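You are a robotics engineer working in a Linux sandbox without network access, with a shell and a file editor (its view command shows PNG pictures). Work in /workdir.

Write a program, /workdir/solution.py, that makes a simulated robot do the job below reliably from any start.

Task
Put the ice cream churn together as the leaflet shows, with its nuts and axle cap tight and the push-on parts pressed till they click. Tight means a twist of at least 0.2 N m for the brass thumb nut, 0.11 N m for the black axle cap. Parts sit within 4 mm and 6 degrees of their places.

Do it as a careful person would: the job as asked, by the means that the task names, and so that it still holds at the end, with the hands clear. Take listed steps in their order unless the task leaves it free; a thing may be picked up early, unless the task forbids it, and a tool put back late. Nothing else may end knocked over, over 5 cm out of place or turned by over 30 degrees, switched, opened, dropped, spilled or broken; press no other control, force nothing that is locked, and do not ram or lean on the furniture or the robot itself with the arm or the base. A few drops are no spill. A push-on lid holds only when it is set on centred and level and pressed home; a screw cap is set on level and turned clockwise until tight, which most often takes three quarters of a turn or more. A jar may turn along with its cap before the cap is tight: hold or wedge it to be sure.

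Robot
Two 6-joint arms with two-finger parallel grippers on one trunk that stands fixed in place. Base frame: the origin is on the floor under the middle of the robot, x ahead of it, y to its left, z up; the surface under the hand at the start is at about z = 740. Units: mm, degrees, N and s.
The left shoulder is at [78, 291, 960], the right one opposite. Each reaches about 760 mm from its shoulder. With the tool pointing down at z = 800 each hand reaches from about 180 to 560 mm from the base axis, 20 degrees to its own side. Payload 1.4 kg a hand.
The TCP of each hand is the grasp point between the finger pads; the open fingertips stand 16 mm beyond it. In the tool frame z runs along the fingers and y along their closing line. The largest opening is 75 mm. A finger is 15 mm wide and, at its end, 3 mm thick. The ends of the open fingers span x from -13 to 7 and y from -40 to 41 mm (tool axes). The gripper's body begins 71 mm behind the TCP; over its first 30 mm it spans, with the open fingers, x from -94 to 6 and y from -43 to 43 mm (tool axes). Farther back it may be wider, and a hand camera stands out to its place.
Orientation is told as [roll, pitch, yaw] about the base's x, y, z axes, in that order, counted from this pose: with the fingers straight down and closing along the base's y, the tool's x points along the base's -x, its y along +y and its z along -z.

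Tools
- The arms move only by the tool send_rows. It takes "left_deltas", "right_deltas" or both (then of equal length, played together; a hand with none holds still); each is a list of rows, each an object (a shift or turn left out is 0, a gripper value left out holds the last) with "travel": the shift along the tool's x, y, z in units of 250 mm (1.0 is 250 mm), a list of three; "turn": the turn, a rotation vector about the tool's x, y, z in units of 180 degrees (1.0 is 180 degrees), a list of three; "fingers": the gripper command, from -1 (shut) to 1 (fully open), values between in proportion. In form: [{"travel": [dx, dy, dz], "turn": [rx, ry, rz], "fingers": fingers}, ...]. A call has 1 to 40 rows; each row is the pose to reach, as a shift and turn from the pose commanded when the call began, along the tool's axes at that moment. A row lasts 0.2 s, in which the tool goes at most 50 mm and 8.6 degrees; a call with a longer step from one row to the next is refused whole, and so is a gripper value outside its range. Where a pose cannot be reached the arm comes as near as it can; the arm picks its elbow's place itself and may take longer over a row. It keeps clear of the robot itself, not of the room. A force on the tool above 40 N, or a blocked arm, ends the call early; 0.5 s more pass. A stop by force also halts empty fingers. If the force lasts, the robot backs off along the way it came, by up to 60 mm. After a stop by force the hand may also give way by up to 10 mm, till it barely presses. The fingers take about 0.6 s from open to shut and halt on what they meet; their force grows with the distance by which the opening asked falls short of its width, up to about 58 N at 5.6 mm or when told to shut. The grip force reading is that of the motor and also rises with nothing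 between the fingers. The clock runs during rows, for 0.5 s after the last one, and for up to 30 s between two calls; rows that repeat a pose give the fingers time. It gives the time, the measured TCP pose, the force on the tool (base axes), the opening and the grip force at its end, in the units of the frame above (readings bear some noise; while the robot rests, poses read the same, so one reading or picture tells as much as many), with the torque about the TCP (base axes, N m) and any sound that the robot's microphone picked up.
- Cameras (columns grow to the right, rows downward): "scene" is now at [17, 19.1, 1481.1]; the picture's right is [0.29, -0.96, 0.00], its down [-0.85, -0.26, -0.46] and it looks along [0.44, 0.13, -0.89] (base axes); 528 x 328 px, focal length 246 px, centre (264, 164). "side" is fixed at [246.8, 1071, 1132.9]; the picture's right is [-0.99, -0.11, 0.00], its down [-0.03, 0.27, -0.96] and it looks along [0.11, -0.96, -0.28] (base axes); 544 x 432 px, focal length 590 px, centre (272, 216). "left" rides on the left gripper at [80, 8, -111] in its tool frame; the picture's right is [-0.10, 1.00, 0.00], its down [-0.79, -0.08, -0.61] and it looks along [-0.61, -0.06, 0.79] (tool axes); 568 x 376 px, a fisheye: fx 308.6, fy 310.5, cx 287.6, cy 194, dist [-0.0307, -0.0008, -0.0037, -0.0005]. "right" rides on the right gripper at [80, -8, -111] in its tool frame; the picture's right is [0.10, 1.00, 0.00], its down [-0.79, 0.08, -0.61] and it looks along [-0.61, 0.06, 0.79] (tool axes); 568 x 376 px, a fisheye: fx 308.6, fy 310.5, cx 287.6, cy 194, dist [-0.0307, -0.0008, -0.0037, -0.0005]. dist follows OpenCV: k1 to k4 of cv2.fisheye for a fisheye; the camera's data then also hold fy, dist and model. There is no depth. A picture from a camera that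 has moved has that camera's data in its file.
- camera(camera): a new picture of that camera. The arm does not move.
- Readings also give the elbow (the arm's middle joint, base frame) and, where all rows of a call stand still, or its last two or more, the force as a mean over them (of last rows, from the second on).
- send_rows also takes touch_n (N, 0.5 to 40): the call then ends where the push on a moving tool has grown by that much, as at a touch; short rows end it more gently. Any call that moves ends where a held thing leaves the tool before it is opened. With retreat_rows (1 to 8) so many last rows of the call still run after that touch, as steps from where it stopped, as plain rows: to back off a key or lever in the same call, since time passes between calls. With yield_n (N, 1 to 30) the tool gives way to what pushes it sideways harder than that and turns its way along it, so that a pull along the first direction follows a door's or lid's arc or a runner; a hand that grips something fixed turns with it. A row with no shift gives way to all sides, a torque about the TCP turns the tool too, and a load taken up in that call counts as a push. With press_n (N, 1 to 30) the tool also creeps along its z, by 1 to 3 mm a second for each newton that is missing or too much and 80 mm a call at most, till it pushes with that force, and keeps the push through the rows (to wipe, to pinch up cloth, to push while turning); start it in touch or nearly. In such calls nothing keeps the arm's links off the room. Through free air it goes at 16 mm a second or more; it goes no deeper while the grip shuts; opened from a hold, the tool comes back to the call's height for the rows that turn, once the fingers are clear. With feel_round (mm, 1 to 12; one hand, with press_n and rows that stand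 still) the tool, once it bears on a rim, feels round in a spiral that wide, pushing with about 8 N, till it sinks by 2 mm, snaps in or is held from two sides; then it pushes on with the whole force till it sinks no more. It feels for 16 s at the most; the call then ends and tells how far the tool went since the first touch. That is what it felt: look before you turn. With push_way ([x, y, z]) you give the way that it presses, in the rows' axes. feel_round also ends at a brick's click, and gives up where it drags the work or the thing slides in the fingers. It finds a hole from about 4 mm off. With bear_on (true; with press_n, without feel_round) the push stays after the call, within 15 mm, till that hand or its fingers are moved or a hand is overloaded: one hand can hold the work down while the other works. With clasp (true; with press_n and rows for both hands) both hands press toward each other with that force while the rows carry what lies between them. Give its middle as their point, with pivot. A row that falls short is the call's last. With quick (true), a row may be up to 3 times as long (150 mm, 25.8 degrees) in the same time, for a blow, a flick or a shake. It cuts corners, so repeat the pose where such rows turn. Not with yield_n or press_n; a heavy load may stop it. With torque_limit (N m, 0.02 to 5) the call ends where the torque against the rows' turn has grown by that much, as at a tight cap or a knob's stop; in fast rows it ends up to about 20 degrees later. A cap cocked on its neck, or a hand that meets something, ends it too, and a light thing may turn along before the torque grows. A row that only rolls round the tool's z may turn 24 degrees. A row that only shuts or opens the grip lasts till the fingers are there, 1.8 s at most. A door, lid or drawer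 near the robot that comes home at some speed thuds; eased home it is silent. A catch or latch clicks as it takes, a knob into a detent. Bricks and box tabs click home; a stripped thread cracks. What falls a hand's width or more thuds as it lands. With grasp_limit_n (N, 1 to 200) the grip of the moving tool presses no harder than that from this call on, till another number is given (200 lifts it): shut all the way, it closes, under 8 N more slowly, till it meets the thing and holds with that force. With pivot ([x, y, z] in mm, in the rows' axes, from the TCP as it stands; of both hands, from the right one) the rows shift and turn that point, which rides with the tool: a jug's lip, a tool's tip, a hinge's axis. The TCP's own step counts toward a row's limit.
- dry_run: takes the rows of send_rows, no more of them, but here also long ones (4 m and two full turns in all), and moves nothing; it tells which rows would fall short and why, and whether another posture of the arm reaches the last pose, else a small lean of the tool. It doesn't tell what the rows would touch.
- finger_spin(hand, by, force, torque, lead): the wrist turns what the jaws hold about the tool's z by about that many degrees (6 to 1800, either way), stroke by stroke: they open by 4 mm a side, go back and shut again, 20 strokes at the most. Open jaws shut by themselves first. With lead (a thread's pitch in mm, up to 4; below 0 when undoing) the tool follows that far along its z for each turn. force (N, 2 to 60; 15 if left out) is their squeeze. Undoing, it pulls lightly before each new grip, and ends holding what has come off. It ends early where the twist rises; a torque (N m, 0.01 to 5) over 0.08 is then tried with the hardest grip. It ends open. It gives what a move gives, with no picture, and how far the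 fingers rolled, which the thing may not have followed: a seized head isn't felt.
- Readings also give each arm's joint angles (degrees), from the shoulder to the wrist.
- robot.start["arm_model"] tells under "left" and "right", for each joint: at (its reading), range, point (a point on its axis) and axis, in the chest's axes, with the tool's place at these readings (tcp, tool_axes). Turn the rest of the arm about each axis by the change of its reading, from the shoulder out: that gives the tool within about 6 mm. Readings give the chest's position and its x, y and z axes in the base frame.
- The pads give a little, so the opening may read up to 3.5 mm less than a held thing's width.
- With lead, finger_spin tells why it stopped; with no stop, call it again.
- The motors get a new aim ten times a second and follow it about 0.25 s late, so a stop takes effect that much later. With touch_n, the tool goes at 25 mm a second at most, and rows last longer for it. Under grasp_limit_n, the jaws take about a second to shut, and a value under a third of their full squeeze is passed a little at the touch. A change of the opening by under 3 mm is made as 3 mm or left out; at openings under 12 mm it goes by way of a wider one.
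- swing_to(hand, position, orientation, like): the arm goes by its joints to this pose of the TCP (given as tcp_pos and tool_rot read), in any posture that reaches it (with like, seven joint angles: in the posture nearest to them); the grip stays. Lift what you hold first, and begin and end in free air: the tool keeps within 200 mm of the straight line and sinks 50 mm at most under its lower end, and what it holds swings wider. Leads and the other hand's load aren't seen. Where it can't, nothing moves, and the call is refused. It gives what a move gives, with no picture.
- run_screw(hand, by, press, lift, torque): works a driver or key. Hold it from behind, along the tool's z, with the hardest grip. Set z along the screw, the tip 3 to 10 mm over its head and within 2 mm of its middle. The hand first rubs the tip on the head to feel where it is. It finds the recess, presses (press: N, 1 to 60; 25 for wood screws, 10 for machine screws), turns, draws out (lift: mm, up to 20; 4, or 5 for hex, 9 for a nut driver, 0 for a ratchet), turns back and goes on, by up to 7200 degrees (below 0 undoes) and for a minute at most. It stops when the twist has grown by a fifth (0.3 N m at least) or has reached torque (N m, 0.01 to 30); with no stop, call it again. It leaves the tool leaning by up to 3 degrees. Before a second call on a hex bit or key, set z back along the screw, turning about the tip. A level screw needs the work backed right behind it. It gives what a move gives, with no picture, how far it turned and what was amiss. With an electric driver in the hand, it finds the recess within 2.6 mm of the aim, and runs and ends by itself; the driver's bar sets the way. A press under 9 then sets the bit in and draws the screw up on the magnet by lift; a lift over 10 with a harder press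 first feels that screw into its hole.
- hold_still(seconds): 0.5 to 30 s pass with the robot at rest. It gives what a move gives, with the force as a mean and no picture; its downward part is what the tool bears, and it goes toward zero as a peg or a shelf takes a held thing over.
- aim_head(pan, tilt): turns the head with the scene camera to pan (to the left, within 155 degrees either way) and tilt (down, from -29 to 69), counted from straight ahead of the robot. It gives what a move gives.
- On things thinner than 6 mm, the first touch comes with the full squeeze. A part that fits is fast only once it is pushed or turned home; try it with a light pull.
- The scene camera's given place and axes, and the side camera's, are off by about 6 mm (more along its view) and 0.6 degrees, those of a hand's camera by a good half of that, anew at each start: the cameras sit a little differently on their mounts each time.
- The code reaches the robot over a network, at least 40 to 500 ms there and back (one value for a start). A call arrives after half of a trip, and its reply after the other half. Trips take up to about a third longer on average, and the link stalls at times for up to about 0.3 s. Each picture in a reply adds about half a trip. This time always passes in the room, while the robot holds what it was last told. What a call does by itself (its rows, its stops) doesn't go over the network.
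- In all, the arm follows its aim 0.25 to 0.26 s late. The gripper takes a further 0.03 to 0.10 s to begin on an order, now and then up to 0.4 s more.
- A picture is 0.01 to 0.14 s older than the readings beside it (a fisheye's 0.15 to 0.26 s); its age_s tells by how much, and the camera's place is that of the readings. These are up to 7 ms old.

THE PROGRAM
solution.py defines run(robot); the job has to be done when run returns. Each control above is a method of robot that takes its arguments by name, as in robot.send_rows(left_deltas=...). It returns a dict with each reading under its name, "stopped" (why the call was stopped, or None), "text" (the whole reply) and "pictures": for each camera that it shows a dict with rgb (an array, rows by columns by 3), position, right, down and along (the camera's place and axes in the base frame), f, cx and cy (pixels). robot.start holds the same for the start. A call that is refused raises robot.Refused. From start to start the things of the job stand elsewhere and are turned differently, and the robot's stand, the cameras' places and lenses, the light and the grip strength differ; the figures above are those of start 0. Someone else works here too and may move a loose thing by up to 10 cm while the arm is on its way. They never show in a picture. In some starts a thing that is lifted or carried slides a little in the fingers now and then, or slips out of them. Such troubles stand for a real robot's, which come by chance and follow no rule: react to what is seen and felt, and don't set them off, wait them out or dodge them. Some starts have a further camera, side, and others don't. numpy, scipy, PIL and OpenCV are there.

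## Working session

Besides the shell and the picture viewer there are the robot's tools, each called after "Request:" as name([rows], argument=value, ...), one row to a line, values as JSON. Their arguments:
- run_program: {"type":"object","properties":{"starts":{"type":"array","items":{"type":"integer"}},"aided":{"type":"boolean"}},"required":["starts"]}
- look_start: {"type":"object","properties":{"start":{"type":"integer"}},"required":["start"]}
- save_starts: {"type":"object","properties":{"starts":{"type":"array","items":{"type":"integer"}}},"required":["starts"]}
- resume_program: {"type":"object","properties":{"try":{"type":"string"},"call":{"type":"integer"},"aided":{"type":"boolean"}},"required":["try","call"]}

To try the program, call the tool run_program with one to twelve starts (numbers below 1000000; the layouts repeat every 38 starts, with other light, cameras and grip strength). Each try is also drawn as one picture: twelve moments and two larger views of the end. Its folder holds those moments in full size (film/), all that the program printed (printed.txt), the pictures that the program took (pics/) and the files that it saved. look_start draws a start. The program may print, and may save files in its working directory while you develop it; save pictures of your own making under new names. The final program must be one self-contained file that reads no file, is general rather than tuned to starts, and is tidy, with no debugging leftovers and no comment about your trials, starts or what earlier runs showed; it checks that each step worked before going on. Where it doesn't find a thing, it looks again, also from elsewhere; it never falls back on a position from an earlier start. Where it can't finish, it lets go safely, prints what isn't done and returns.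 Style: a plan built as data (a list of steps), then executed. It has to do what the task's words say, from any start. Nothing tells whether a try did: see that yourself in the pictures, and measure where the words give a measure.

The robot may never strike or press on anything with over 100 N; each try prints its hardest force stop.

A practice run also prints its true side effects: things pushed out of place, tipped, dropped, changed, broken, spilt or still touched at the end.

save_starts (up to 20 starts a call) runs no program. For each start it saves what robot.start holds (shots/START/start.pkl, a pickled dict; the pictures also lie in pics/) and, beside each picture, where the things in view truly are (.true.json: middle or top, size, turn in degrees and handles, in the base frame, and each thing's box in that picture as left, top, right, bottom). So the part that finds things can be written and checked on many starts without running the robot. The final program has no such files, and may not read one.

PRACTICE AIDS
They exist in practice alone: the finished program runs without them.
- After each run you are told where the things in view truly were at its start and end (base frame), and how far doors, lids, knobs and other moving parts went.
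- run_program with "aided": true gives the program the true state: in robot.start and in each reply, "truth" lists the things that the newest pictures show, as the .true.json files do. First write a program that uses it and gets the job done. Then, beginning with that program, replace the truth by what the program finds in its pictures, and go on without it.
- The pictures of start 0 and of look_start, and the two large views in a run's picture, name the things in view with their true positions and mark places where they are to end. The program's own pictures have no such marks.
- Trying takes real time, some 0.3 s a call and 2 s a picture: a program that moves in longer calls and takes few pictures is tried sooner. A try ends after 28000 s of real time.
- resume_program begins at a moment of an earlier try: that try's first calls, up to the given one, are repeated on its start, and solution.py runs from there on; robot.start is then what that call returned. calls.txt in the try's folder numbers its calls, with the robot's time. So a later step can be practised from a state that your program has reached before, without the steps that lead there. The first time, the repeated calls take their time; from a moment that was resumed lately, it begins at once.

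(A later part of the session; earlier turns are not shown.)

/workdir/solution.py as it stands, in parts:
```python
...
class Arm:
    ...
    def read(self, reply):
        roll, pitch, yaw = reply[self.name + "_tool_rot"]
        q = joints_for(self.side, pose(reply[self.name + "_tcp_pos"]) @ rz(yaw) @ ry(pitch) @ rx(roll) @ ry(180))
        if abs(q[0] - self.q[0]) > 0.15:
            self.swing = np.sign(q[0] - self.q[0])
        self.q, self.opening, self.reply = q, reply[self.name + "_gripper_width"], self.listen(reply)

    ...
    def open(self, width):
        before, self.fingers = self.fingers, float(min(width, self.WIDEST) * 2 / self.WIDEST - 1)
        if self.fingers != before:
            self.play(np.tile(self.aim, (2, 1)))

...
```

Request:
run_program(starts=[292,271,265,263,123,64,84,232], aided=true)

```text
start 292: the program ran to its end; ended at 390 s after 175 calls; force stops 0; side effects: churn grip is still touched; picture: runs/061_start292/film.png
truly, at the start (base frame, mm): wooden churn pail middle [403.0, 125.0, 815.0], turned -141.0 degrees; cream can middle [518.0, 500.0, 798.0], turned -84.0 degrees; white dasher middle [552.0, 376.0, 817.0], turned 39.0 degrees; can lid middle [427.0, 431.0, 759.0], turned -84.0 degrees; green gear bridge middle [293.0, 403.0, 777.0], turned -95.0 degrees; large yellow gear middle [353.0, -95.0, 762.0], turned -86.0 degrees; brass thumb nut middle [278.0, -99.0, 755.0], turned -86.0 degrees; brass thumb nut middle [257.0, -146.0, 755.0], turned 170.0 degrees; small orange gear middle [275.0, -210.0, 753.0], turned -128.0 degrees; clear gear cover middle [368.0, -191.0, 757.0], turned 90.0 degrees; green crank middle [435.0, -112.0, 760.0], turned 4.0 degrees; black axle cap middle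 [450.0, -248.0, 756.0], turned 169.0 degrees; red crank grip middle [604.0, -46.0, 751.0], turned 64.0 degrees; blue gear board middle [383.0, -162.0, 745.0], turned -86.0 degrees; grey can board middle [435.0, 431.0, 747.0], turned -84.0 degrees
truly, at the end (base frame, mm): wooden churn pail middle [326.0, 73.0, 815.0], turned -142.0 degrees; cream can middle [518.0, 500.0, 798.0], turned -84.0 degrees; white dasher middle [552.0, 376.0, 817.0], turned 39.0 degrees; can lid middle [427.0, 431.0, 759.0], turned -84.0 degrees; green gear bridge middle [293.0, 403.0, 777.0], turned -95.0 degrees; large yellow gear middle [353.0, -95.0, 762.0], turned -86.0 degrees; brass thumb nut middle [278.0, -99.0, 755.0], turned -86.0 degrees; brass thumb nut middle [257.0, -146.0, 755.0], turned 170.0 degrees; small orange gear middle [275.0, -210.0, 753.0], turned -128.0 degrees; clear gear cover middle [368.0, -191.0, 757.0], turned 90.0 degrees; green crank middle [435.0, -112.0, 760.0], turned 4.0 degrees; black axle cap middle [450.0, -248.0, 756.0], turned 169.0 degrees; red crank grip middle [391.0, 46.0, 955.0], turned 44.0 degrees; blue gear board middle [383.0, -162.0, 745.0], turned -86.0 degrees; churn leaflet middle [742.0, 191.0, 873.0], turned -90.0 degrees; grey can board middle [435.0, 431.0, 747.0], turned -84.0 degrees
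after wrong T(603 -49 752 y75 t88)
after logged T(391 46 955 y44 t0)

start 271: the program ran to its end; ended at 370 s after 179 calls; force stops 0; side effects: churn grip is still touched; picture: runs/061_start271/film.png
truly, at the start (base frame, mm): wooden churn pail middle [401.0, 103.0, 815.0], turned -115.0 degrees; cream can middle [466.0, 512.0, 798.0], turned -81.0 degrees; white dasher middle [558.0, 309.0, 809.0], turned -52.0 degrees; can lid middle [379.0, 438.0, 759.0], turned -81.0 degrees; green gear bridge middle [279.0, 376.0, 779.0], turned -78.0 degrees; large yellow gear middle [277.0, -248.0, 762.0], turned 67.0 degrees; brass thumb nut middle [243.0, -150.0, 755.0], turned -151.0 degrees; brass thumb nut middle [293.0, -168.0, 755.0], turned 169.0 degrees; small orange gear middle [415.0, -244.0, 753.0], turned 49.0 degrees; clear gear cover middle [354.0, -239.0, 757.0], turned -92.0 degrees; green crank middle [434.0, -164.0, 760.0], turned -2.0 degrees; black axle cap middle [431.0, -298.0, 756.0], turned 80.0 degrees; red crank grip middle [584.0, -57.0, 751.0], turned 73.0 degrees; blue gear board middle [377.0, -209.0, 745.0], turned -92.0 degrees; grey can board middle [386.0, 439.0, 747.0], turned -81.0 degrees
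truly, at the end (base frame, mm): wooden churn pail middle [352.0, 51.0, 815.0], turned -117.0 degrees; cream can middle [466.0, 512.0, 798.0], turned -81.0 degrees; white dasher middle [558.0, 309.0, 809.0], turned -52.0 degrees; can lid middle [379.0, 438.0, 759.0], turned -81.0 degrees; green gear bridge middle [279.0, 376.0, 779.0], turned -78.0 degrees; large yellow gear middle [277.0, -248.0, 762.0], turned 67.0 degrees; brass thumb nut middle [243.0, -150.0, 755.0], turned -151.0 degrees; brass thumb nut middle [293.0, -168.0, 755.0], turned 169.0 degrees; small orange gear middle [415.0, -244.0, 753.0], turned 49.0 degrees; clear gear cover middle [354.0, -239.0, 757.0], turned -92.0 degrees; green crank middle [434.0, -164.0, 760.0], turned -2.0 degrees; black axle cap middle [431.0, -298.0, 756.0], turned 80.0 degrees; red crank grip middle [423.0, 53.0, 951.0], turned -111.0 degrees; grey can board middle [386.0, 439.0, 747.0], turned -81.0 degrees; blue gear board middle [377.0, -209.0, 745.0], turned -92.0 degrees; churn leaflet middle [754.0, 77.0, 873.0], turned -91.0 degrees
after wrong T(587 -54 752 y74 t88)
after logged T(423 53 951 y-111 t3)

start 265: the program ran to its end; ended at 595 s after 251 calls; force stops 0; side effects: churn grip is still touched; picture: runs/061_start265/film.png
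truly, at the start (base frame, mm): wooden churn pail middle [484.0, 172.0, 815.0], turned -24.0 degrees; cream can middle [626.0, 523.0, 798.0], turned -87.0 degrees; white dasher middle [650.0, 413.0, 818.0], turned -103.0 degrees; can lid middle [531.0, 458.0, 759.0], turned -87.0 degrees; green gear bridge middle [439.0, 452.0, 780.0], turned -87.0 degrees; large yellow gear middle [470.0, -57.0, 762.0], turned -90.0 degrees; brass thumb nut middle [388.0, -29.0, 755.0], turned -84.0 degrees; brass thumb nut middle [334.0, -56.0, 750.0], turned -83.0 degrees; small orange gear middle [374.0, -117.0, 753.0], turned -92.0 degrees; clear gear cover middle [475.0, -174.0, 757.0], turned 90.0 degrees; green crank middle [550.0, -78.0, 760.0], turned 0.0 degrees; black axle cap middle [383.0, -228.0, 756.0], turned -65.0 degrees; red crank grip middle [694.0, -65.0, 752.0], turned 75.0 degrees; grey can board middle [539.0, 458.0, 747.0], turned -87.0 degrees; blue gear board middle [495.0, -125.0, 745.0], turned -90.0 degrees
truly, at the end (base frame, mm): wooden churn pail middle [380.0, 118.0, 815.0], turned 33.0 degrees; cream can middle [626.0, 523.0, 798.0], turned -87.0 degrees; white dasher middle [650.0, 413.0, 818.0], turned -103.0 degrees; can lid middle [531.0, 458.0, 759.0], turned -87.0 degrees; green gear bridge middle [439.0, 452.0, 780.0], turned -87.0 degrees; large yellow gear middle [470.0, -57.0, 762.0], turned -90.0 degrees; brass thumb nut middle [388.0, -29.0, 755.0], turned -84.0 degrees; brass thumb nut middle [334.0, -56.0, 750.0], turned -83.0 degrees; small orange gear middle [374.0, -117.0, 753.0], turned -92.0 degrees; clear gear cover middle [475.0, -174.0, 757.0], turned 90.0 degrees; green crank middle [550.0, -78.0, 760.0], turned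 0.0 degrees; black axle cap middle [383.0, -228.0, 756.0], turned -65.0 degrees; red crank grip middle [317.0, 149.0, 952.0], turned -164.0 degrees; blue gear board middle [495.0, -125.0, 745.0], turned -90.0 degrees; grey can board middle [539.0, 458.0, 747.0], turned -87.0 degrees
after wrong T(510 45 752 y-175 t88)
after logged T(317 149 952 y-164 t1)

start 263: the program ran to its end; ended at 662 s after 266 calls; force stops 0; side effects: churn grip is still touched; picture: runs/061_start263/film.png
truly, at the start (base frame, mm): wooden churn pail middle [515.0, 25.0, 815.0], turned 130.0 degrees; cream can middle [655.0, 342.0, 790.0], turned 34.0 degrees; white dasher middle [530.0, 299.0, 817.0], turned -87.0 degrees; can lid middle [468.0, 429.0, 759.0], turned 120.0 degrees; green gear bridge middle [337.0, 348.0, 780.0], turned -87.0 degrees; large yellow gear middle [437.0, -206.0, 762.0], turned -96.0 degrees; brass thumb nut middle [346.0, -179.0, 755.0], turned 134.0 degrees; brass thumb nut middle [326.0, -334.0, 755.0], turned -18.0 degrees; small orange gear middle [352.0, -384.0, 753.0], turned 116.0 degrees; clear gear cover middle [420.0, -315.0, 757.0], turned -90.0 degrees; green crank middle [496.0, -238.0, 760.0], turned 0.0 degrees; black axle cap middle [560.0, -383.0, 756.0], turned -70.0 degrees; red crank grip middle [531.0, -300.0, 760.0], turned -20.0 degrees; blue gear board middle [442.0, -284.0, 745.0], turned -90.0 degrees; grey can board middle [437.0, 354.0, 747.0], turned -87.0 degrees
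truly, at the end (base frame, mm): wooden churn pail middle [374.0, -4.0, 815.0], turned 131.0 degrees; cream can middle [655.0, 342.0, 790.0], turned 34.0 degrees; white dasher middle [530.0, 299.0, 817.0], turned -87.0 degrees; can lid middle [468.0, 429.0, 759.0], turned 120.0 degrees; green gear bridge middle [337.0, 348.0, 780.0], turned -87.0 degrees; large yellow gear middle [437.0, -206.0, 762.0], turned -96.0 degrees; brass thumb nut middle [346.0, -179.0, 755.0], turned 134.0 degrees; brass thumb nut middle [326.0, -334.0, 755.0], turned -18.0 degrees; small orange gear middle [352.0, -384.0, 753.0], turned 116.0 degrees; clear gear cover middle [420.0, -315.0, 757.0], turned -90.0 degrees; green crank middle [496.0, -238.0, 760.0], turned 0.0 degrees; black axle cap middle [560.0, -383.0, 756.0], turned -70.0 degrees; red crank grip middle [394.0, 61.0, 949.0], turned 85.0 degrees; grey can board middle [437.0, 354.0, 747.0], turned -87.0 degrees; churn leaflet middle [758.0, 5.0, 873.0], turned -90.0 degrees; blue gear board middle [442.0, -284.0, 745.0], turned -90.0 degrees
after wrong T(319 -108 759 y50 t180)
logged the fingers did not get to the grip
after logged T(394 61 949 y85 t1)

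start 123: the program ran to its end; ended at 517 s after 203 calls; force stops 0; side effects: churn grip is still touched; picture: runs/061_start123/film.png
truly, at the start (base frame, mm): wooden churn pail middle [540.0, 97.0, 815.0], turned -66.0 degrees; cream can middle [600.0, 459.0, 798.0], turned -99.0 degrees; white dasher middle [581.0, 341.0, 817.0], turned -99.0 degrees; can lid middle [494.0, 415.0, 759.0], turned -99.0 degrees; green gear bridge middle [365.0, 479.0, 777.0], turned -116.0 degrees; large yellow gear middle [449.0, -169.0, 762.0], turned -88.0 degrees; brass thumb nut middle [353.0, -136.0, 755.0], turned -10.0 degrees; brass thumb nut middle [348.0, -307.0, 755.0], turned -61.0 degrees; small orange gear middle [394.0, -181.0, 753.0], turned -83.0 degrees; clear gear cover middle [454.0, -268.0, 757.0], turned -88.0 degrees; green crank middle [529.0, -188.0, 760.0], turned 2.0 degrees; black axle cap middle [516.0, -295.0, 756.0], turned -12.0 degrees; red crank grip middle [594.0, -282.0, 760.0], turned 126.0 degrees; grey can board middle [501.0, 414.0, 747.0], turned -99.0 degrees; blue gear board middle [476.0, -236.0, 745.0], turned -88.0 degrees
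truly, at the end (base frame, mm): wooden churn pail middle [351.0, 37.0, 815.0], turned -68.0 degrees; cream can middle [600.0, 459.0, 798.0], turned -99.0 degrees; white dasher middle [581.0, 341.0, 817.0], turned -99.0 degrees; can lid middle [494.0, 415.0, 759.0], turned -99.0 degrees; green gear bridge middle [365.0, 479.0, 777.0], turned -116.0 degrees; large yellow gear middle [449.0, -169.0, 762.0], turned -88.0 degrees; brass thumb nut middle [353.0, -136.0, 755.0], turned -10.0 degrees; brass thumb nut middle [348.0, -307.0, 755.0], turned -61.0 degrees; small orange gear middle [394.0, -181.0, 753.0], turned -83.0 degrees; clear gear cover middle [454.0, -268.0, 757.0], turned -88.0 degrees; green crank middle [529.0, -188.0, 760.0], turned 2.0 degrees; black axle cap middle [516.0, -295.0, 756.0], turned -12.0 degrees; red crank grip middle [393.0, 94.0, 946.0], turned 9.0 degrees; blue gear board middle [476.0, -236.0, 745.0], turned -88.0 degrees; grey can board middle [501.0, 414.0, 747.0], turned -99.0 degrees
after wrong T(430 -458 752 y-175 t88)
after logged T(393 94 946 y9 t2)

start 64: the program ran to its end; ended at 754 s after 373 calls; force stops 0; side effects: none; picture: runs/061_start64/film.png
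truly, at the start (base frame, mm): wooden churn pail middle [403.0, 125.0, 815.0], turned -141.0 degrees; cream can middle [518.0, 500.0, 798.0], turned -84.0 degrees; white dasher middle [552.0, 376.0, 817.0], turned 39.0 degrees; can lid middle [427.0, 431.0, 759.0], turned -84.0 degrees; green gear bridge middle [293.0, 403.0, 777.0], turned -95.0 degrees; large yellow gear middle [353.0, -95.0, 762.0], turned -86.0 degrees; brass thumb nut middle [278.0, -99.0, 755.0], turned -86.0 degrees; brass thumb nut middle [257.0, -146.0, 755.0], turned 170.0 degrees; small orange gear middle [275.0, -210.0, 753.0], turned -128.0 degrees; clear gear cover middle [368.0, -191.0, 757.0], turned 90.0 degrees; green crank middle [435.0, -112.0, 760.0], turned 4.0 degrees; black axle cap middle [450.0, -248.0, 756.0], turned 169.0 degrees; red crank grip middle [604.0, -46.0, 751.0], turned 64.0 degrees; blue gear board middle [383.0, -162.0, 745.0], turned -86.0 degrees; grey can board middle [435.0, 431.0, 747.0], turned -84.0 degrees
truly, at the end (base frame, mm): wooden churn pail middle [310.0, 76.0, 815.0], turned -143.0 degrees; cream can middle [518.0, 500.0, 798.0], turned -84.0 degrees; white dasher middle [552.0, 376.0, 817.0], turned 39.0 degrees; can lid middle [427.0, 431.0, 759.0], turned -84.0 degrees; green gear bridge middle [293.0, 403.0, 777.0], turned -95.0 degrees; large yellow gear middle [353.0, -95.0, 762.0], turned -86.0 degrees; brass thumb nut middle [278.0, -99.0, 755.0], turned -86.0 degrees; brass thumb nut middle [257.0, -146.0, 755.0], turned 170.0 degrees; small orange gear middle [275.0, -210.0, 753.0], turned -128.0 degrees; clear gear cover middle [368.0, -191.0, 757.0], turned 90.0 degrees; green crank middle [435.0, -112.0, 760.0], turned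 4.0 degrees; black axle cap middle [450.0, -248.0, 756.0], turned 169.0 degrees; red crank grip middle [395.0, -7.0, 759.0], turned -16.0 degrees; blue gear board middle [383.0, -162.0, 745.0], turned -86.0 degrees
after wrong T(395 -7 759 y-16 t180)
        ^^^^^^^^^^^^^^^^^^^^^^^^^^^^^
SystemExit: dev limit

start 84: the program ran to its end; ended at 517 s after 190 calls; force stops 0; side effects: none; picture: runs/061_start84/film.png
truly, at the start (base frame, mm): wooden churn pail middle [494.0, 108.0, 815.0], turned 178.0 degrees; cream can middle [724.0, 469.0, 790.0], turned -33.0 degrees; white dasher middle [577.0, 276.0, 810.0], turned -96.0 degrees; can lid middle [472.0, 423.0, 759.0], turned -81.0 degrees; green gear bridge middle [381.0, 408.0, 780.0], turned -81.0 degrees; large yellow gear middle [443.0, -121.0, 762.0], turned -49.0 degrees; brass thumb nut middle [376.0, -145.0, 755.0], turned -81.0 degrees; brass thumb nut middle [386.0, -210.0, 755.0], turned -81.0 degrees; small orange gear middle [365.0, -281.0, 753.0], turned 134.0 degrees; clear gear cover middle [469.0, -232.0, 757.0], turned -81.0 degrees; green crank middle [533.0, -143.0, 760.0], turned 9.0 degrees; black axle cap middle [550.0, -248.0, 756.0], turned -81.0 degrees; red crank grip middle [691.0, -113.0, 751.0], turned -9.0 degrees; blue gear board middle [486.0, -198.0, 745.0], turned -81.0 degrees; grey can board middle [480.0, 424.0, 747.0], turned -81.0 degrees
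truly, at the end (base frame, mm): wooden churn pail middle [369.0, 121.0, 815.0], turned -117.0 degrees; cream can middle [724.0, 469.0, 790.0], turned -33.0 degrees; white dasher middle [577.0, 276.0, 810.0], turned -96.0 degrees; can lid middle [472.0, 423.0, 759.0], turned -81.0 degrees; green gear bridge middle [381.0, 408.0, 780.0], turned -81.0 degrees; large yellow gear middle [443.0, -121.0, 762.0], turned -49.0 degrees; brass thumb nut middle [376.0, -145.0, 755.0], turned -81.0 degrees; brass thumb nut middle [386.0, -210.0, 755.0], turned -81.0 degrees; small orange gear middle [365.0, -281.0, 753.0], turned 134.0 degrees; clear gear cover middle [469.0, -232.0, 757.0], turned -81.0 degrees; green crank middle [533.0, -143.0, 760.0], turned 9.0 degrees; black axle cap middle [550.0, -248.0, 756.0], turned -81.0 degrees; red crank grip middle [621.0, -64.0, 762.0], turned 167.0 degrees; grey can board middle [480.0, 424.0, 747.0], turned -81.0 degrees
wrong the left arm was stopped: stopped in row 6 (left hand): the held thing left the tool; the commanded pose is now the measured one
wrong the right arm was stopped: stopped in row 5 (right hand): the held thing left the tool; the commanded pose is now the measured one
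after wrong T(621 -64 762 y167 t38)
logged there is no place to look from
logged there is no place to look from
after logged T(621 -64 762 y167 t38)

start 232: the program ran to its end; ended at 553 s after 204 calls; force stops 0; side effects: churn grip is still touched; picture: runs/061_start232/film.png
truly, at the start (base frame, mm): wooden churn pail middle [525.0, 164.0, 815.0], turned -7.0 degrees; cream can middle [624.0, 487.0, 798.0], turned -92.0 degrees; white dasher middle [778.0, 451.0, 809.0], turned 123.0 degrees; can lid middle [569.0, 359.0, 759.0], turned -9.0 degrees; green gear bridge middle [434.0, 473.0, 777.0], turned 174.0 degrees; large yellow gear middle [526.0, -39.0, 762.0], turned 103.0 degrees; brass thumb nut middle [455.0, -188.0, 755.0], turned 172.0 degrees; brass thumb nut middle [458.0, -38.0, 755.0], turned 131.0 degrees; small orange gear middle [438.0, -250.0, 753.0], turned 85.0 degrees; clear gear cover middle [530.0, -161.0, 757.0], turned -77.0 degrees; green crank middle [587.0, -68.0, 760.0], turned 13.0 degrees; black axle cap middle [447.0, -92.0, 756.0], turned -124.0 degrees; red crank grip middle [647.0, -10.0, 759.0], turned -45.0 degrees; grey can board middle [532.0, 430.0, 747.0], turned -92.0 degrees
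truly, at the end (base frame, mm): wooden churn pail middle [436.0, 105.0, 815.0], turned 34.0 degrees; cream can middle [624.0, 487.0, 798.0], turned -92.0 degrees; white dasher middle [778.0, 451.0, 809.0], turned 123.0 degrees; can lid middle [569.0, 359.0, 759.0], turned -9.0 degrees; green gear bridge middle [434.0, 473.0, 777.0], turned 174.0 degrees; large yellow gear middle [527.0, -39.0, 762.0], turned 103.0 degrees; brass thumb nut middle [456.0, -187.0, 755.0], turned 171.0 degrees; brass thumb nut middle [459.0, -38.0, 755.0], turned 131.0 degrees; small orange gear middle [439.0, -250.0, 753.0], turned 84.0 degrees; clear gear cover middle [531.0, -161.0, 757.0], turned -77.0 degrees; green crank middle [589.0, -68.0, 760.0], turned 13.0 degrees; black axle cap middle [448.0, -92.0, 756.0], turned -124.0 degrees; red crank grip middle [371.0, 135.0, 948.0], turned 33.0 degrees; blue gear board middle [546.0, -126.0, 745.0], turned -77.0 degrees; grey can board middle [532.0, 430.0, 747.0], turned -92.0 degrees
wrong the fingers did not get to the grip
wrong the fingers did not get to the grip
after wrong T(649 -15 759 y-39 t88)
logged the fingers did not get to the grip
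after logged T(371 135 948 y33 t7)
```

```bash
cd /workdir && cp final_061.py solution.py; for d in runs/061_*; do echo "== $d"; grep "CHECK\|PHASE\|inspect grip\|release grip\|trouble\|said" $d/log.txt | cut -c1-120 | head -44; done
```

```text
== runs/061_start123
  63   158  CHECK flips False axis [-0.81 -0.59 -0.01] flips the reverse back True
  63   158  inspect grip (596.1 -281.6 760.9 y-54 t90.2 m0.38) T(594 -282 760 y126 t88)
  69   172  CHECK flips False axis [-0.81 -0.58  0.03] flips the reverse back True
  69   172  inspect grip (595.0 -282.0 761.5 y-54 t88.7 m0.59) T(594 -282 760 y126 t88)
  75   185  CHECK flips False axis [-0.81 -0.58  0.02] flips the reverse back True
  75   185  inspect grip (593.8 -282.4 760.4 y-55 t89.1 m0.45) T(594 -282 760 y126 t88)
  75   185 PHASE wrong
 111   277  CHECK flips False axis [-0.8  -0.6   0.01] flips the reverse back True
 111   277  inspect grip (596.1 -281.4 758.9 y-44 t79.1 m0.21) T(594 -282 760 y126 t88)
 125   324  release grip (436.2 -454.6 753.9 y-0 t90.1 m0.34) T(439 -460 754 y-180 t90)
 137   350  CHECK flips False axis [ 0.03 -1.    0.  ] flips the reverse back True
 137   350  inspect grip (433.6 -457.7 751.9 y4 t90.4 m0.27) T(434 -459 752 y-179 t88)
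 146   373 !! trouble the grip sits badly in the fingers ['_run_module_as_main', '_run_code', '<module>', 'run', '_run',
 146   373 !! trouble the grip sits badly in the fingers ['_run_module_as_main', '_run_code', '<module>', 'run', '_run',
 150   381  release grip (430.6 -456.7 752.3 y4 t90.3 m0.34) T(432 -458 752 y-175 t89)
 154   387 PHASE logged
 163   408  CHECK flips False axis [ 0.08 -1.   -0.01] flips the reverse back True
 163   408  inspect grip (429.0 -459.2 753.2 y5 t90.3 m0.40) T(430 -458 752 y-175 t88)
 177   456  release grip (432.3 -455.8 750.3 y-135 t89.7 m0.44) T(432 -452 752 y46 t90)
 187   478  CHECK flips False axis [-0.72  0.69  0.05] flips the reverse back True
 187   478  inspect grip (426.0 -458.1 753.4 y-134 t88.3 m0.42) T(427 -456 752 y45 t88)
== runs/061_start232
  63   130  CHECK flips True axis [-0.7  -0.7   0.11] flips the reverse back True
  63   130  inspect grip (646.9 -11.3 760.8 y135 t86.5 m0.31) T(647 -10 759 y-45 t88)
  69   142  CHECK flips False axis [-0.71 -0.71  0.03] flips the reverse back True
  69   142  inspect grip (647.6 -11.0 760.1 y-46 t88.4 m0.46) T(647 -10 759 y-45 t88)
  75   152  CHECK flips False axis [-0.69 -0.72  0.02] flips the reverse back True
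  75   152  inspect grip (647.7 -10.6 758.7 y-44 t89.5 m0.42) T(647 -10 759 y-45 t88)
  75   152 PHASE wrong
 112   250  CHECK flips False axis [-0.71 -0.71  0.03] flips the reverse back True
 112   250  inspect grip (650.7 -7.1 759.4 y-43 t96.3 m0.28) T(647 -10 759 y-45 t88)
 123   290 !! trouble the fingers did not get to the grip ['<module>', 'run', '_run', 'fetch', 'pick', 'take_hold']
 141   351  CHECK flips False axis [-0.7  -0.71  0.01] flips the reverse back True
 141   351  inspect grip (649.3 -9.6 759.5 y-31 t83.1 m0.27) T(647 -11 759 y-45 t88)
 152   395 !! trouble the fingers did not get to the grip ['<module>', 'run', '_run', 'fetch', 'pick', 'take_hold']
 153   395 PHASE logged
 160   425  CHECK flips False axis [-0.62 -0.79  0.02] flips the reverse back True
 160   425  inspect grip (650.8 -14.7 760.5 y-38 t89.1 m0.46) T(650 -15 759 y-39 t89)
 171   466 !! trouble the fingers did not get to the grip ['<module>', 'run', '_run', 'fetch', 'pick', 'take_hold']
 189   516  CHECK flips False axis [-0.57 -0.82  0.03] flips the reverse back True
 189   516  inspect grip (652.4 -15.8 761.1 y-35 t88.5 m0.43) T(651 -16 759 y-37 t88)
== runs/061_start263
  64   139  CHECK flips False axis [-0.35 -0.93  0.07] flips the reverse back True
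  64   139  inspect grip (531.8 -299.8 760.8 y-21 t87.3 m0.45) T(531 -300 760 y-20 t88)
  70   154  CHECK flips False axis [-0.35 -0.94  0.03] flips the reverse back True
  70   154  inspect grip (531.8 -298.3 761.0 y-20 t88.6 m0.40) T(531 -300 760 y-20 t88)
  76   166  CHECK flips False axis [-0.35 -0.94  0.02] flips the reverse back True
  76   166  inspect grip (530.5 -299.6 760.6 y-21 t88.8 m0.39) T(531 -300 760 y-20 t88)
  76   166 PHASE wrong
 113   248  CHECK flips False axis [-0.34 -0.94  0.03] flips the reverse back True
 113   248  inspect grip (533.2 -292.8 759.4 y-20 t91.7 m0.29) T(531 -300 760 y-20 t88)
 130   294  release grip (417.0 -483.3 754.8 y90 t89.4 m0.40) T(421 -484 752 y90 t87)
 140   311  CHECK flips False axis [ 1.   -0.02 -0.01] flips the reverse back True
 140   311  inspect grip (415.8 -483.3 755.2 y93 t85.5 m0.31) T(422 -482 752 y89 t88)
 153   339  release grip (315.2 -108.9 766.3 y60 t0.5 m0.27) T(317 -108 759 y50 t176)
 157   346 PHASE logged
 165   362  CHECK flips True axis [ 0.01  0.05 -1.  ] flips the reverse back True
 165   362  inspect grip (318.5 -109.6 759.3 y-1 t179.3 m0.37) T(319 -108 759 y50 t180)
 175   415  CHECK flips False axis [ 0.   -0.04 -1.  ] flips the reverse back True
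 175   415  inspect grip (317.2 -108.9 760.5 y-1 t178.9 m0.48) T(319 -108 759 y50 t180)
 187   459  release grip (314.5 -110.9 755.4 y12 t111.9 m0.51) T(316 -109 755 y41 t110)
 199   500  CHECK flips False axis [ 0.7  -0.71  0.06] flips the reverse back True
 199   500  inspect grip (307.9 -102.8 751.1 y45 t88.9 m0.51) T(311 -104 752 y45 t88)
 210   535 !! trouble the fingers did not get to the grip ['<module>', 'run', '_run', 'fetch', 'pick', 'take_hold']
 228   579  CHECK flips False axis [ 0.71 -0.7   0.04] flips the reverse back True
 228   579  inspect grip (308.7 -103.6 752.0 y45 t88.6 m0.38) T(311 -104 752 y45 t88)
 243   619  release grip (314.5 -110.7 751.9 y-0 t89.7 m0.49) T(317 -110 752 y0 t91)
 254   637  CHECK flips False axis [-0.01 -1.    0.03] flips the reverse back True
 254   637  inspect grip (315.4 -108.7 752.1 y-1 t88.7 m0.47) T(316 -109 752 y0 t88)
== runs/061_start265
  78   162  CHECK flips False axis [-0.25 -0.97  0.03] flips the reverse back True
  78   162  inspect grip (697.2 -63.5 753.6 y-15 t89.1 m0.41) T(694 -65 752 y75 t88)
  85   178  CHECK flips False axis [-0.24 -0.97  0.02] flips the reverse back True
  85   178  inspect grip (696.6 -63.9 754.0 y-15 t88.9 m0.43) T(694 -65 752 y75 t88)
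  91   188  CHECK flips False axis [-0.26 -0.97  0.01] flips the reverse back True
  91   188  inspect grip (696.8 -61.9 751.8 y-15 t89.8 m0.40) T(694 -65 752 y75 t88)
  91   188 PHASE wrong
 132   310  CHECK flips False axis [-0.25 -0.97  0.04] flips the reverse back True
 132   310  inspect grip (697.6 -61.3 753.9 y-18 t96.5 m0.22) T(694 -65 752 y75 t88)
 150   365  release grip (509.9 38.9 751.8 y0 t90.0 m0.10) T(502 31 754 y1 t78)
 160   384  CHECK flips False axis [-0.53 -0.84  0.04] flips the reverse back True
 160   384  inspect grip (503.7 35.4 750.8 y-39 t96.0 m0.28) T(501 32 752 y-24 t88)
 174   430  release grip (511.2 41.6 752.8 y-180 t90.0 m0.33) T(512 48 753 y172 t95)
 185   452  CHECK flips False axis [-0.02  1.    0.02] flips the reverse back True
 185   452  inspect grip (515.3 43.1 751.6 y-177 t93.0 m0.39) T(513 46 752 y-176 t88)
 194   470 !! trouble the grip sits badly in the fingers ['_run_module_as_main', '_run_code', '<module>', 'run', '_run',
 194   470 !! trouble the grip sits badly in the fingers ['_run_module_as_main', '_run_code', '<module>', 'run', '_run',
 198   476  release grip (513.1 41.2 751.6 y-177 t92.9 m0.31) T(512 46 752 y-171 t87)
 202   481 PHASE logged
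 209   492  CHECK flips False axis [-0.05  1.    0.03] flips the reverse back True
 209   492  inspect grip (511.7 46.3 751.7 y-177 t88.6 m0.48) T(510 45 752 y-175 t88)
 227   549  release grip (433.5 -442.1 752.1 y-180 t90.0 m0.08) T(436 -439 751 y26 t88)
 238   568  CHECK flips False axis [-0.58  0.81  0.05] flips the reverse back True
 238   568  inspect grip (436.8 -442.2 752.8 y-145 t88.4 m0.40) T(436 -439 752 y29 t88)
== runs/061_start271
  63   124  CHECK flips False axis [ 0.94 -0.35  0.02] flips the reverse back True
  63   124  inspect grip (582.5 -59.7 751.1 y70 t88.9 m0.50) T(584 -57 751 y73 t89)
  70   140  CHECK flips False axis [ 0.93 -0.35  0.02] flips the reverse back True
  70   140  inspect grip (581.8 -59.4 751.8 y69 t89.1 m0.50) T(584 -57 751 y73 t89)
  77   152  CHECK flips False axis [ 0.94 -0.35  0.03] flips the reverse back True
  77   152  inspect grip (582.2 -60.0 752.2 y70 t88.5 m0.56) T(584 -57 751 y73 t89)
  77   152 PHASE wrong
 115   239  CHECK flips False axis [ 0.93 -0.36  0.02] flips the reverse back True
 115   239  inspect grip (579.1 -59.6 751.0 y71 t90.7 m0.31) T(584 -57 751 y73 t89)
 124   261 !! trouble the grip sits badly in the fingers ['_run_module_as_main', '_run_code', '<module>', 'run', '_run',
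 124   261 !! trouble the grip sits badly in the fingers ['_run_module_as_main', '_run_code', '<module>', 'run', '_run',
 128   267  release grip (579.4 -56.0 751.5 y71 t91.6 m0.29) T(586 -55 751 y73 t89)
 132   272 PHASE logged
 139   291  CHECK flips False axis [ 0.94 -0.34  0.03] flips the reverse back True
 139   291  inspect grip (584.7 -57.5 752.3 y70 t88.4 m0.41) T(587 -54 752 y74 t88)
 157   335  release grip (435.0 -453.9 753.8 y180 t89.7 m0.49) T(438 -453 752 y-178 t89)
 167   349  CHECK flips False axis [-0.02  1.    0.02] flips the reverse back True
 167   349  inspect grip (432.0 -456.9 753.2 y-179 t89.2 m0.42) T(434 -453 752 y-177 t88)
== runs/061_start292
  63   131  CHECK flips False axis [ 0.88 -0.48  0.01] flips the reverse back True
  63   131  inspect grip (602.8 -44.6 751.5 y61 t89.3 m0.40) T(604 -46 751 y64 t89)
  69   144  CHECK flips False axis [ 0.88 -0.48  0.02] flips the reverse back True
  69   144  inspect grip (603.3 -44.6 751.4 y61 t88.8 m0.44) T(604 -46 751 y64 t89)
  76   157  CHECK flips False axis [ 0.88 -0.48  0.05] flips the reverse back True
  76   157  inspect grip (602.7 -45.1 750.9 y61 t88.2 m0.42) T(604 -46 751 y64 t89)
  76   157 PHASE wrong
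 113   253  CHECK flips False axis [ 0.89 -0.46  0.  ] flips the reverse back True
 113   253  inspect grip (599.7 -42.1 751.4 y64 t95.4 m0.31) T(604 -46 751 y64 t89)
 123   274 !! trouble the grip sits badly in the fingers ['_run_module_as_main', '_run_code', '<module>', 'run', '_run',
 123   274 !! trouble the grip sits badly in the fingers ['_run_module_as_main', '_run_code', '<module>', 'run', '_run',
 127   280  release grip (600.9 -41.6 751.3 y64 t95.3 m0.44) T(606 -46 753 y73 t85)
 131   286 PHASE logged
 139   306  CHECK flips False axis [ 0.9  -0.43 -0.01] flips the reverse back True
 139   306  inspect grip (601.6 -49.2 751.7 y63 t90.1 m0.47) T(603 -49 752 y75 t88)
 152   344  release grip (480.8 10.0 751.9 y180 t90.0 m0.46) T(483 11 752 y-175 t89)
 163   365  CHECK flips False axis [0.   1.   0.01] flips the reverse back True
 163   365  inspect grip (481.2 11.7 751.7 y-180 t89.8 m0.49) T(482 11 752 y-174 t88)
== runs/061_start64
  63   124  CHECK flips False axis [ 0.87 -0.49  0.01] flips the reverse back True
  63   124  inspect grip (602.8 -49.7 752.3 y61 t89.5 m0.45) T(604 -46 751 y64 t89)
  69   135  CHECK flips False axis [ 0.88 -0.48 -0.  ] flips the reverse back True
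  69   135  inspect grip (602.1 -49.0 752.9 y61 t89.8 m0.40) T(604 -46 751 y64 t89)
  76   148  CHECK flips False axis [ 0.88 -0.48 -0.01] flips the reverse back True
  76   148  inspect grip (601.8 -49.5 753.0 y61 t90.1 m0.43) T(604 -46 751 y64 t89)
  76   148 PHASE wrong
 113   234  CHECK flips False axis [ 0.88 -0.47  0.  ] flips the reverse back True
 113   234  inspect grip (600.5 -49.0 752.9 y76 t82.4 m0.25) T(604 -46 751 y64 t89)
 127   262  release grip (389.7 -4.3 763.9 y30 t1.1 m0.22) T(393 -4 760 y-16 t170)
 131   267 PHASE logged
 151   305  inspect grip (389.9 -4.2 764.6 y30 t1.2 m0.22) T(395 -7 759 y-16 t180)
 224   452  inspect grip (391.7 -9.2 762.4 y16 t1.0 m0.22) T(395 -7 759 y-16 t180)
 301   606  inspect grip (391.9 -9.1 762.6 y16 t2.3 m0.22) T(395 -7 759 y-16 t180)
    if _S['robot'].t>LIMIT or _S.get('troubles',0)>MAXT: raise SystemExit('dev limit')
== runs/061_start84
  64   144  CHECK flips False axis [0.04 1.   0.06] flips the reverse back True
  64   144  inspect grip (690.4 -114.9 753.2 y178 t87.1 m0.34) T(691 -113 751 y-9 t89)
  70   158  CHECK flips False axis [0.09 1.   0.02] flips the reverse back True
  70   158  inspect grip (690.5 -114.1 753.2 y175 t88.9 m0.35) T(691 -113 751 y-9 t89)
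  76   173  CHECK flips True axis [0.11 0.99 0.  ] flips the reverse back True
  76   173  inspect grip (690.1 -113.7 752.0 y-6 t89.5 m0.38) T(691 -113 751 y-9 t89)
  76   173 PHASE wrong
 101   234       said ['stopped in row 6 (left hand): the held thing left the tool; the commanded pose is now the measur
 103   236 !! trouble the left arm was stopped: stopped in row 6 (left hand): the held thing left the tool; the commande
 160   372  CHECK flips False axis [0.06 1.   0.05] flips the reverse back True
 160   372  inspect grip (690.3 -118.4 752.0 y-180 t99.3 m0.25) T(691 -113 751 y-9 t89)
 172   416       said ['stopped in row 5 (right hand): the held thing left the tool; the commanded pose is now the measu
 174   418 !! trouble the right arm was stopped: stopped in row 5 (right hand): the held thing left the tool; the comman
 175   418 PHASE logged
 177   455 !! trouble there is no place to look from ['run', '_run', 'fetch', 'inspect', 'seek_out', 'look_at', 'viewpoi
 189   516 !! trouble there is no place to look from ['run', '_run', 'fetch', 'inspect', 'seek_out', 'look_at', 'viewpoi
```

```bash
cd /workdir && cmp solution.py final_061.py && echo same && wc solution.py && ls && python3 -c "import ast;ast.parse(open('solution.py').read())" && grep -n "open(\|truth\|imwrite\|\.save(" solution.py | head
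```

```text
same
  2364  14194 112773 solution.py
build.py
dev
final_048.py
final_053.py
final_061.py
mont.py
pics
runs
shots
solution.py
src
src_old1
src_old2
src_old3
src_old4
src_old5
src_old6
start0
tools_truth.py
v
1232:    def open(self, width):
1754:    arm.open(Arm.WIDEST)
1787:    arm.open(grasp.hold.width + grasp.hold.slack + 16)
1883:    arm.open(arm.opening + 12)
2177:        arm.open(self.hold.width + 14)
2190:            arm.open(self.hold.width + 14)
```

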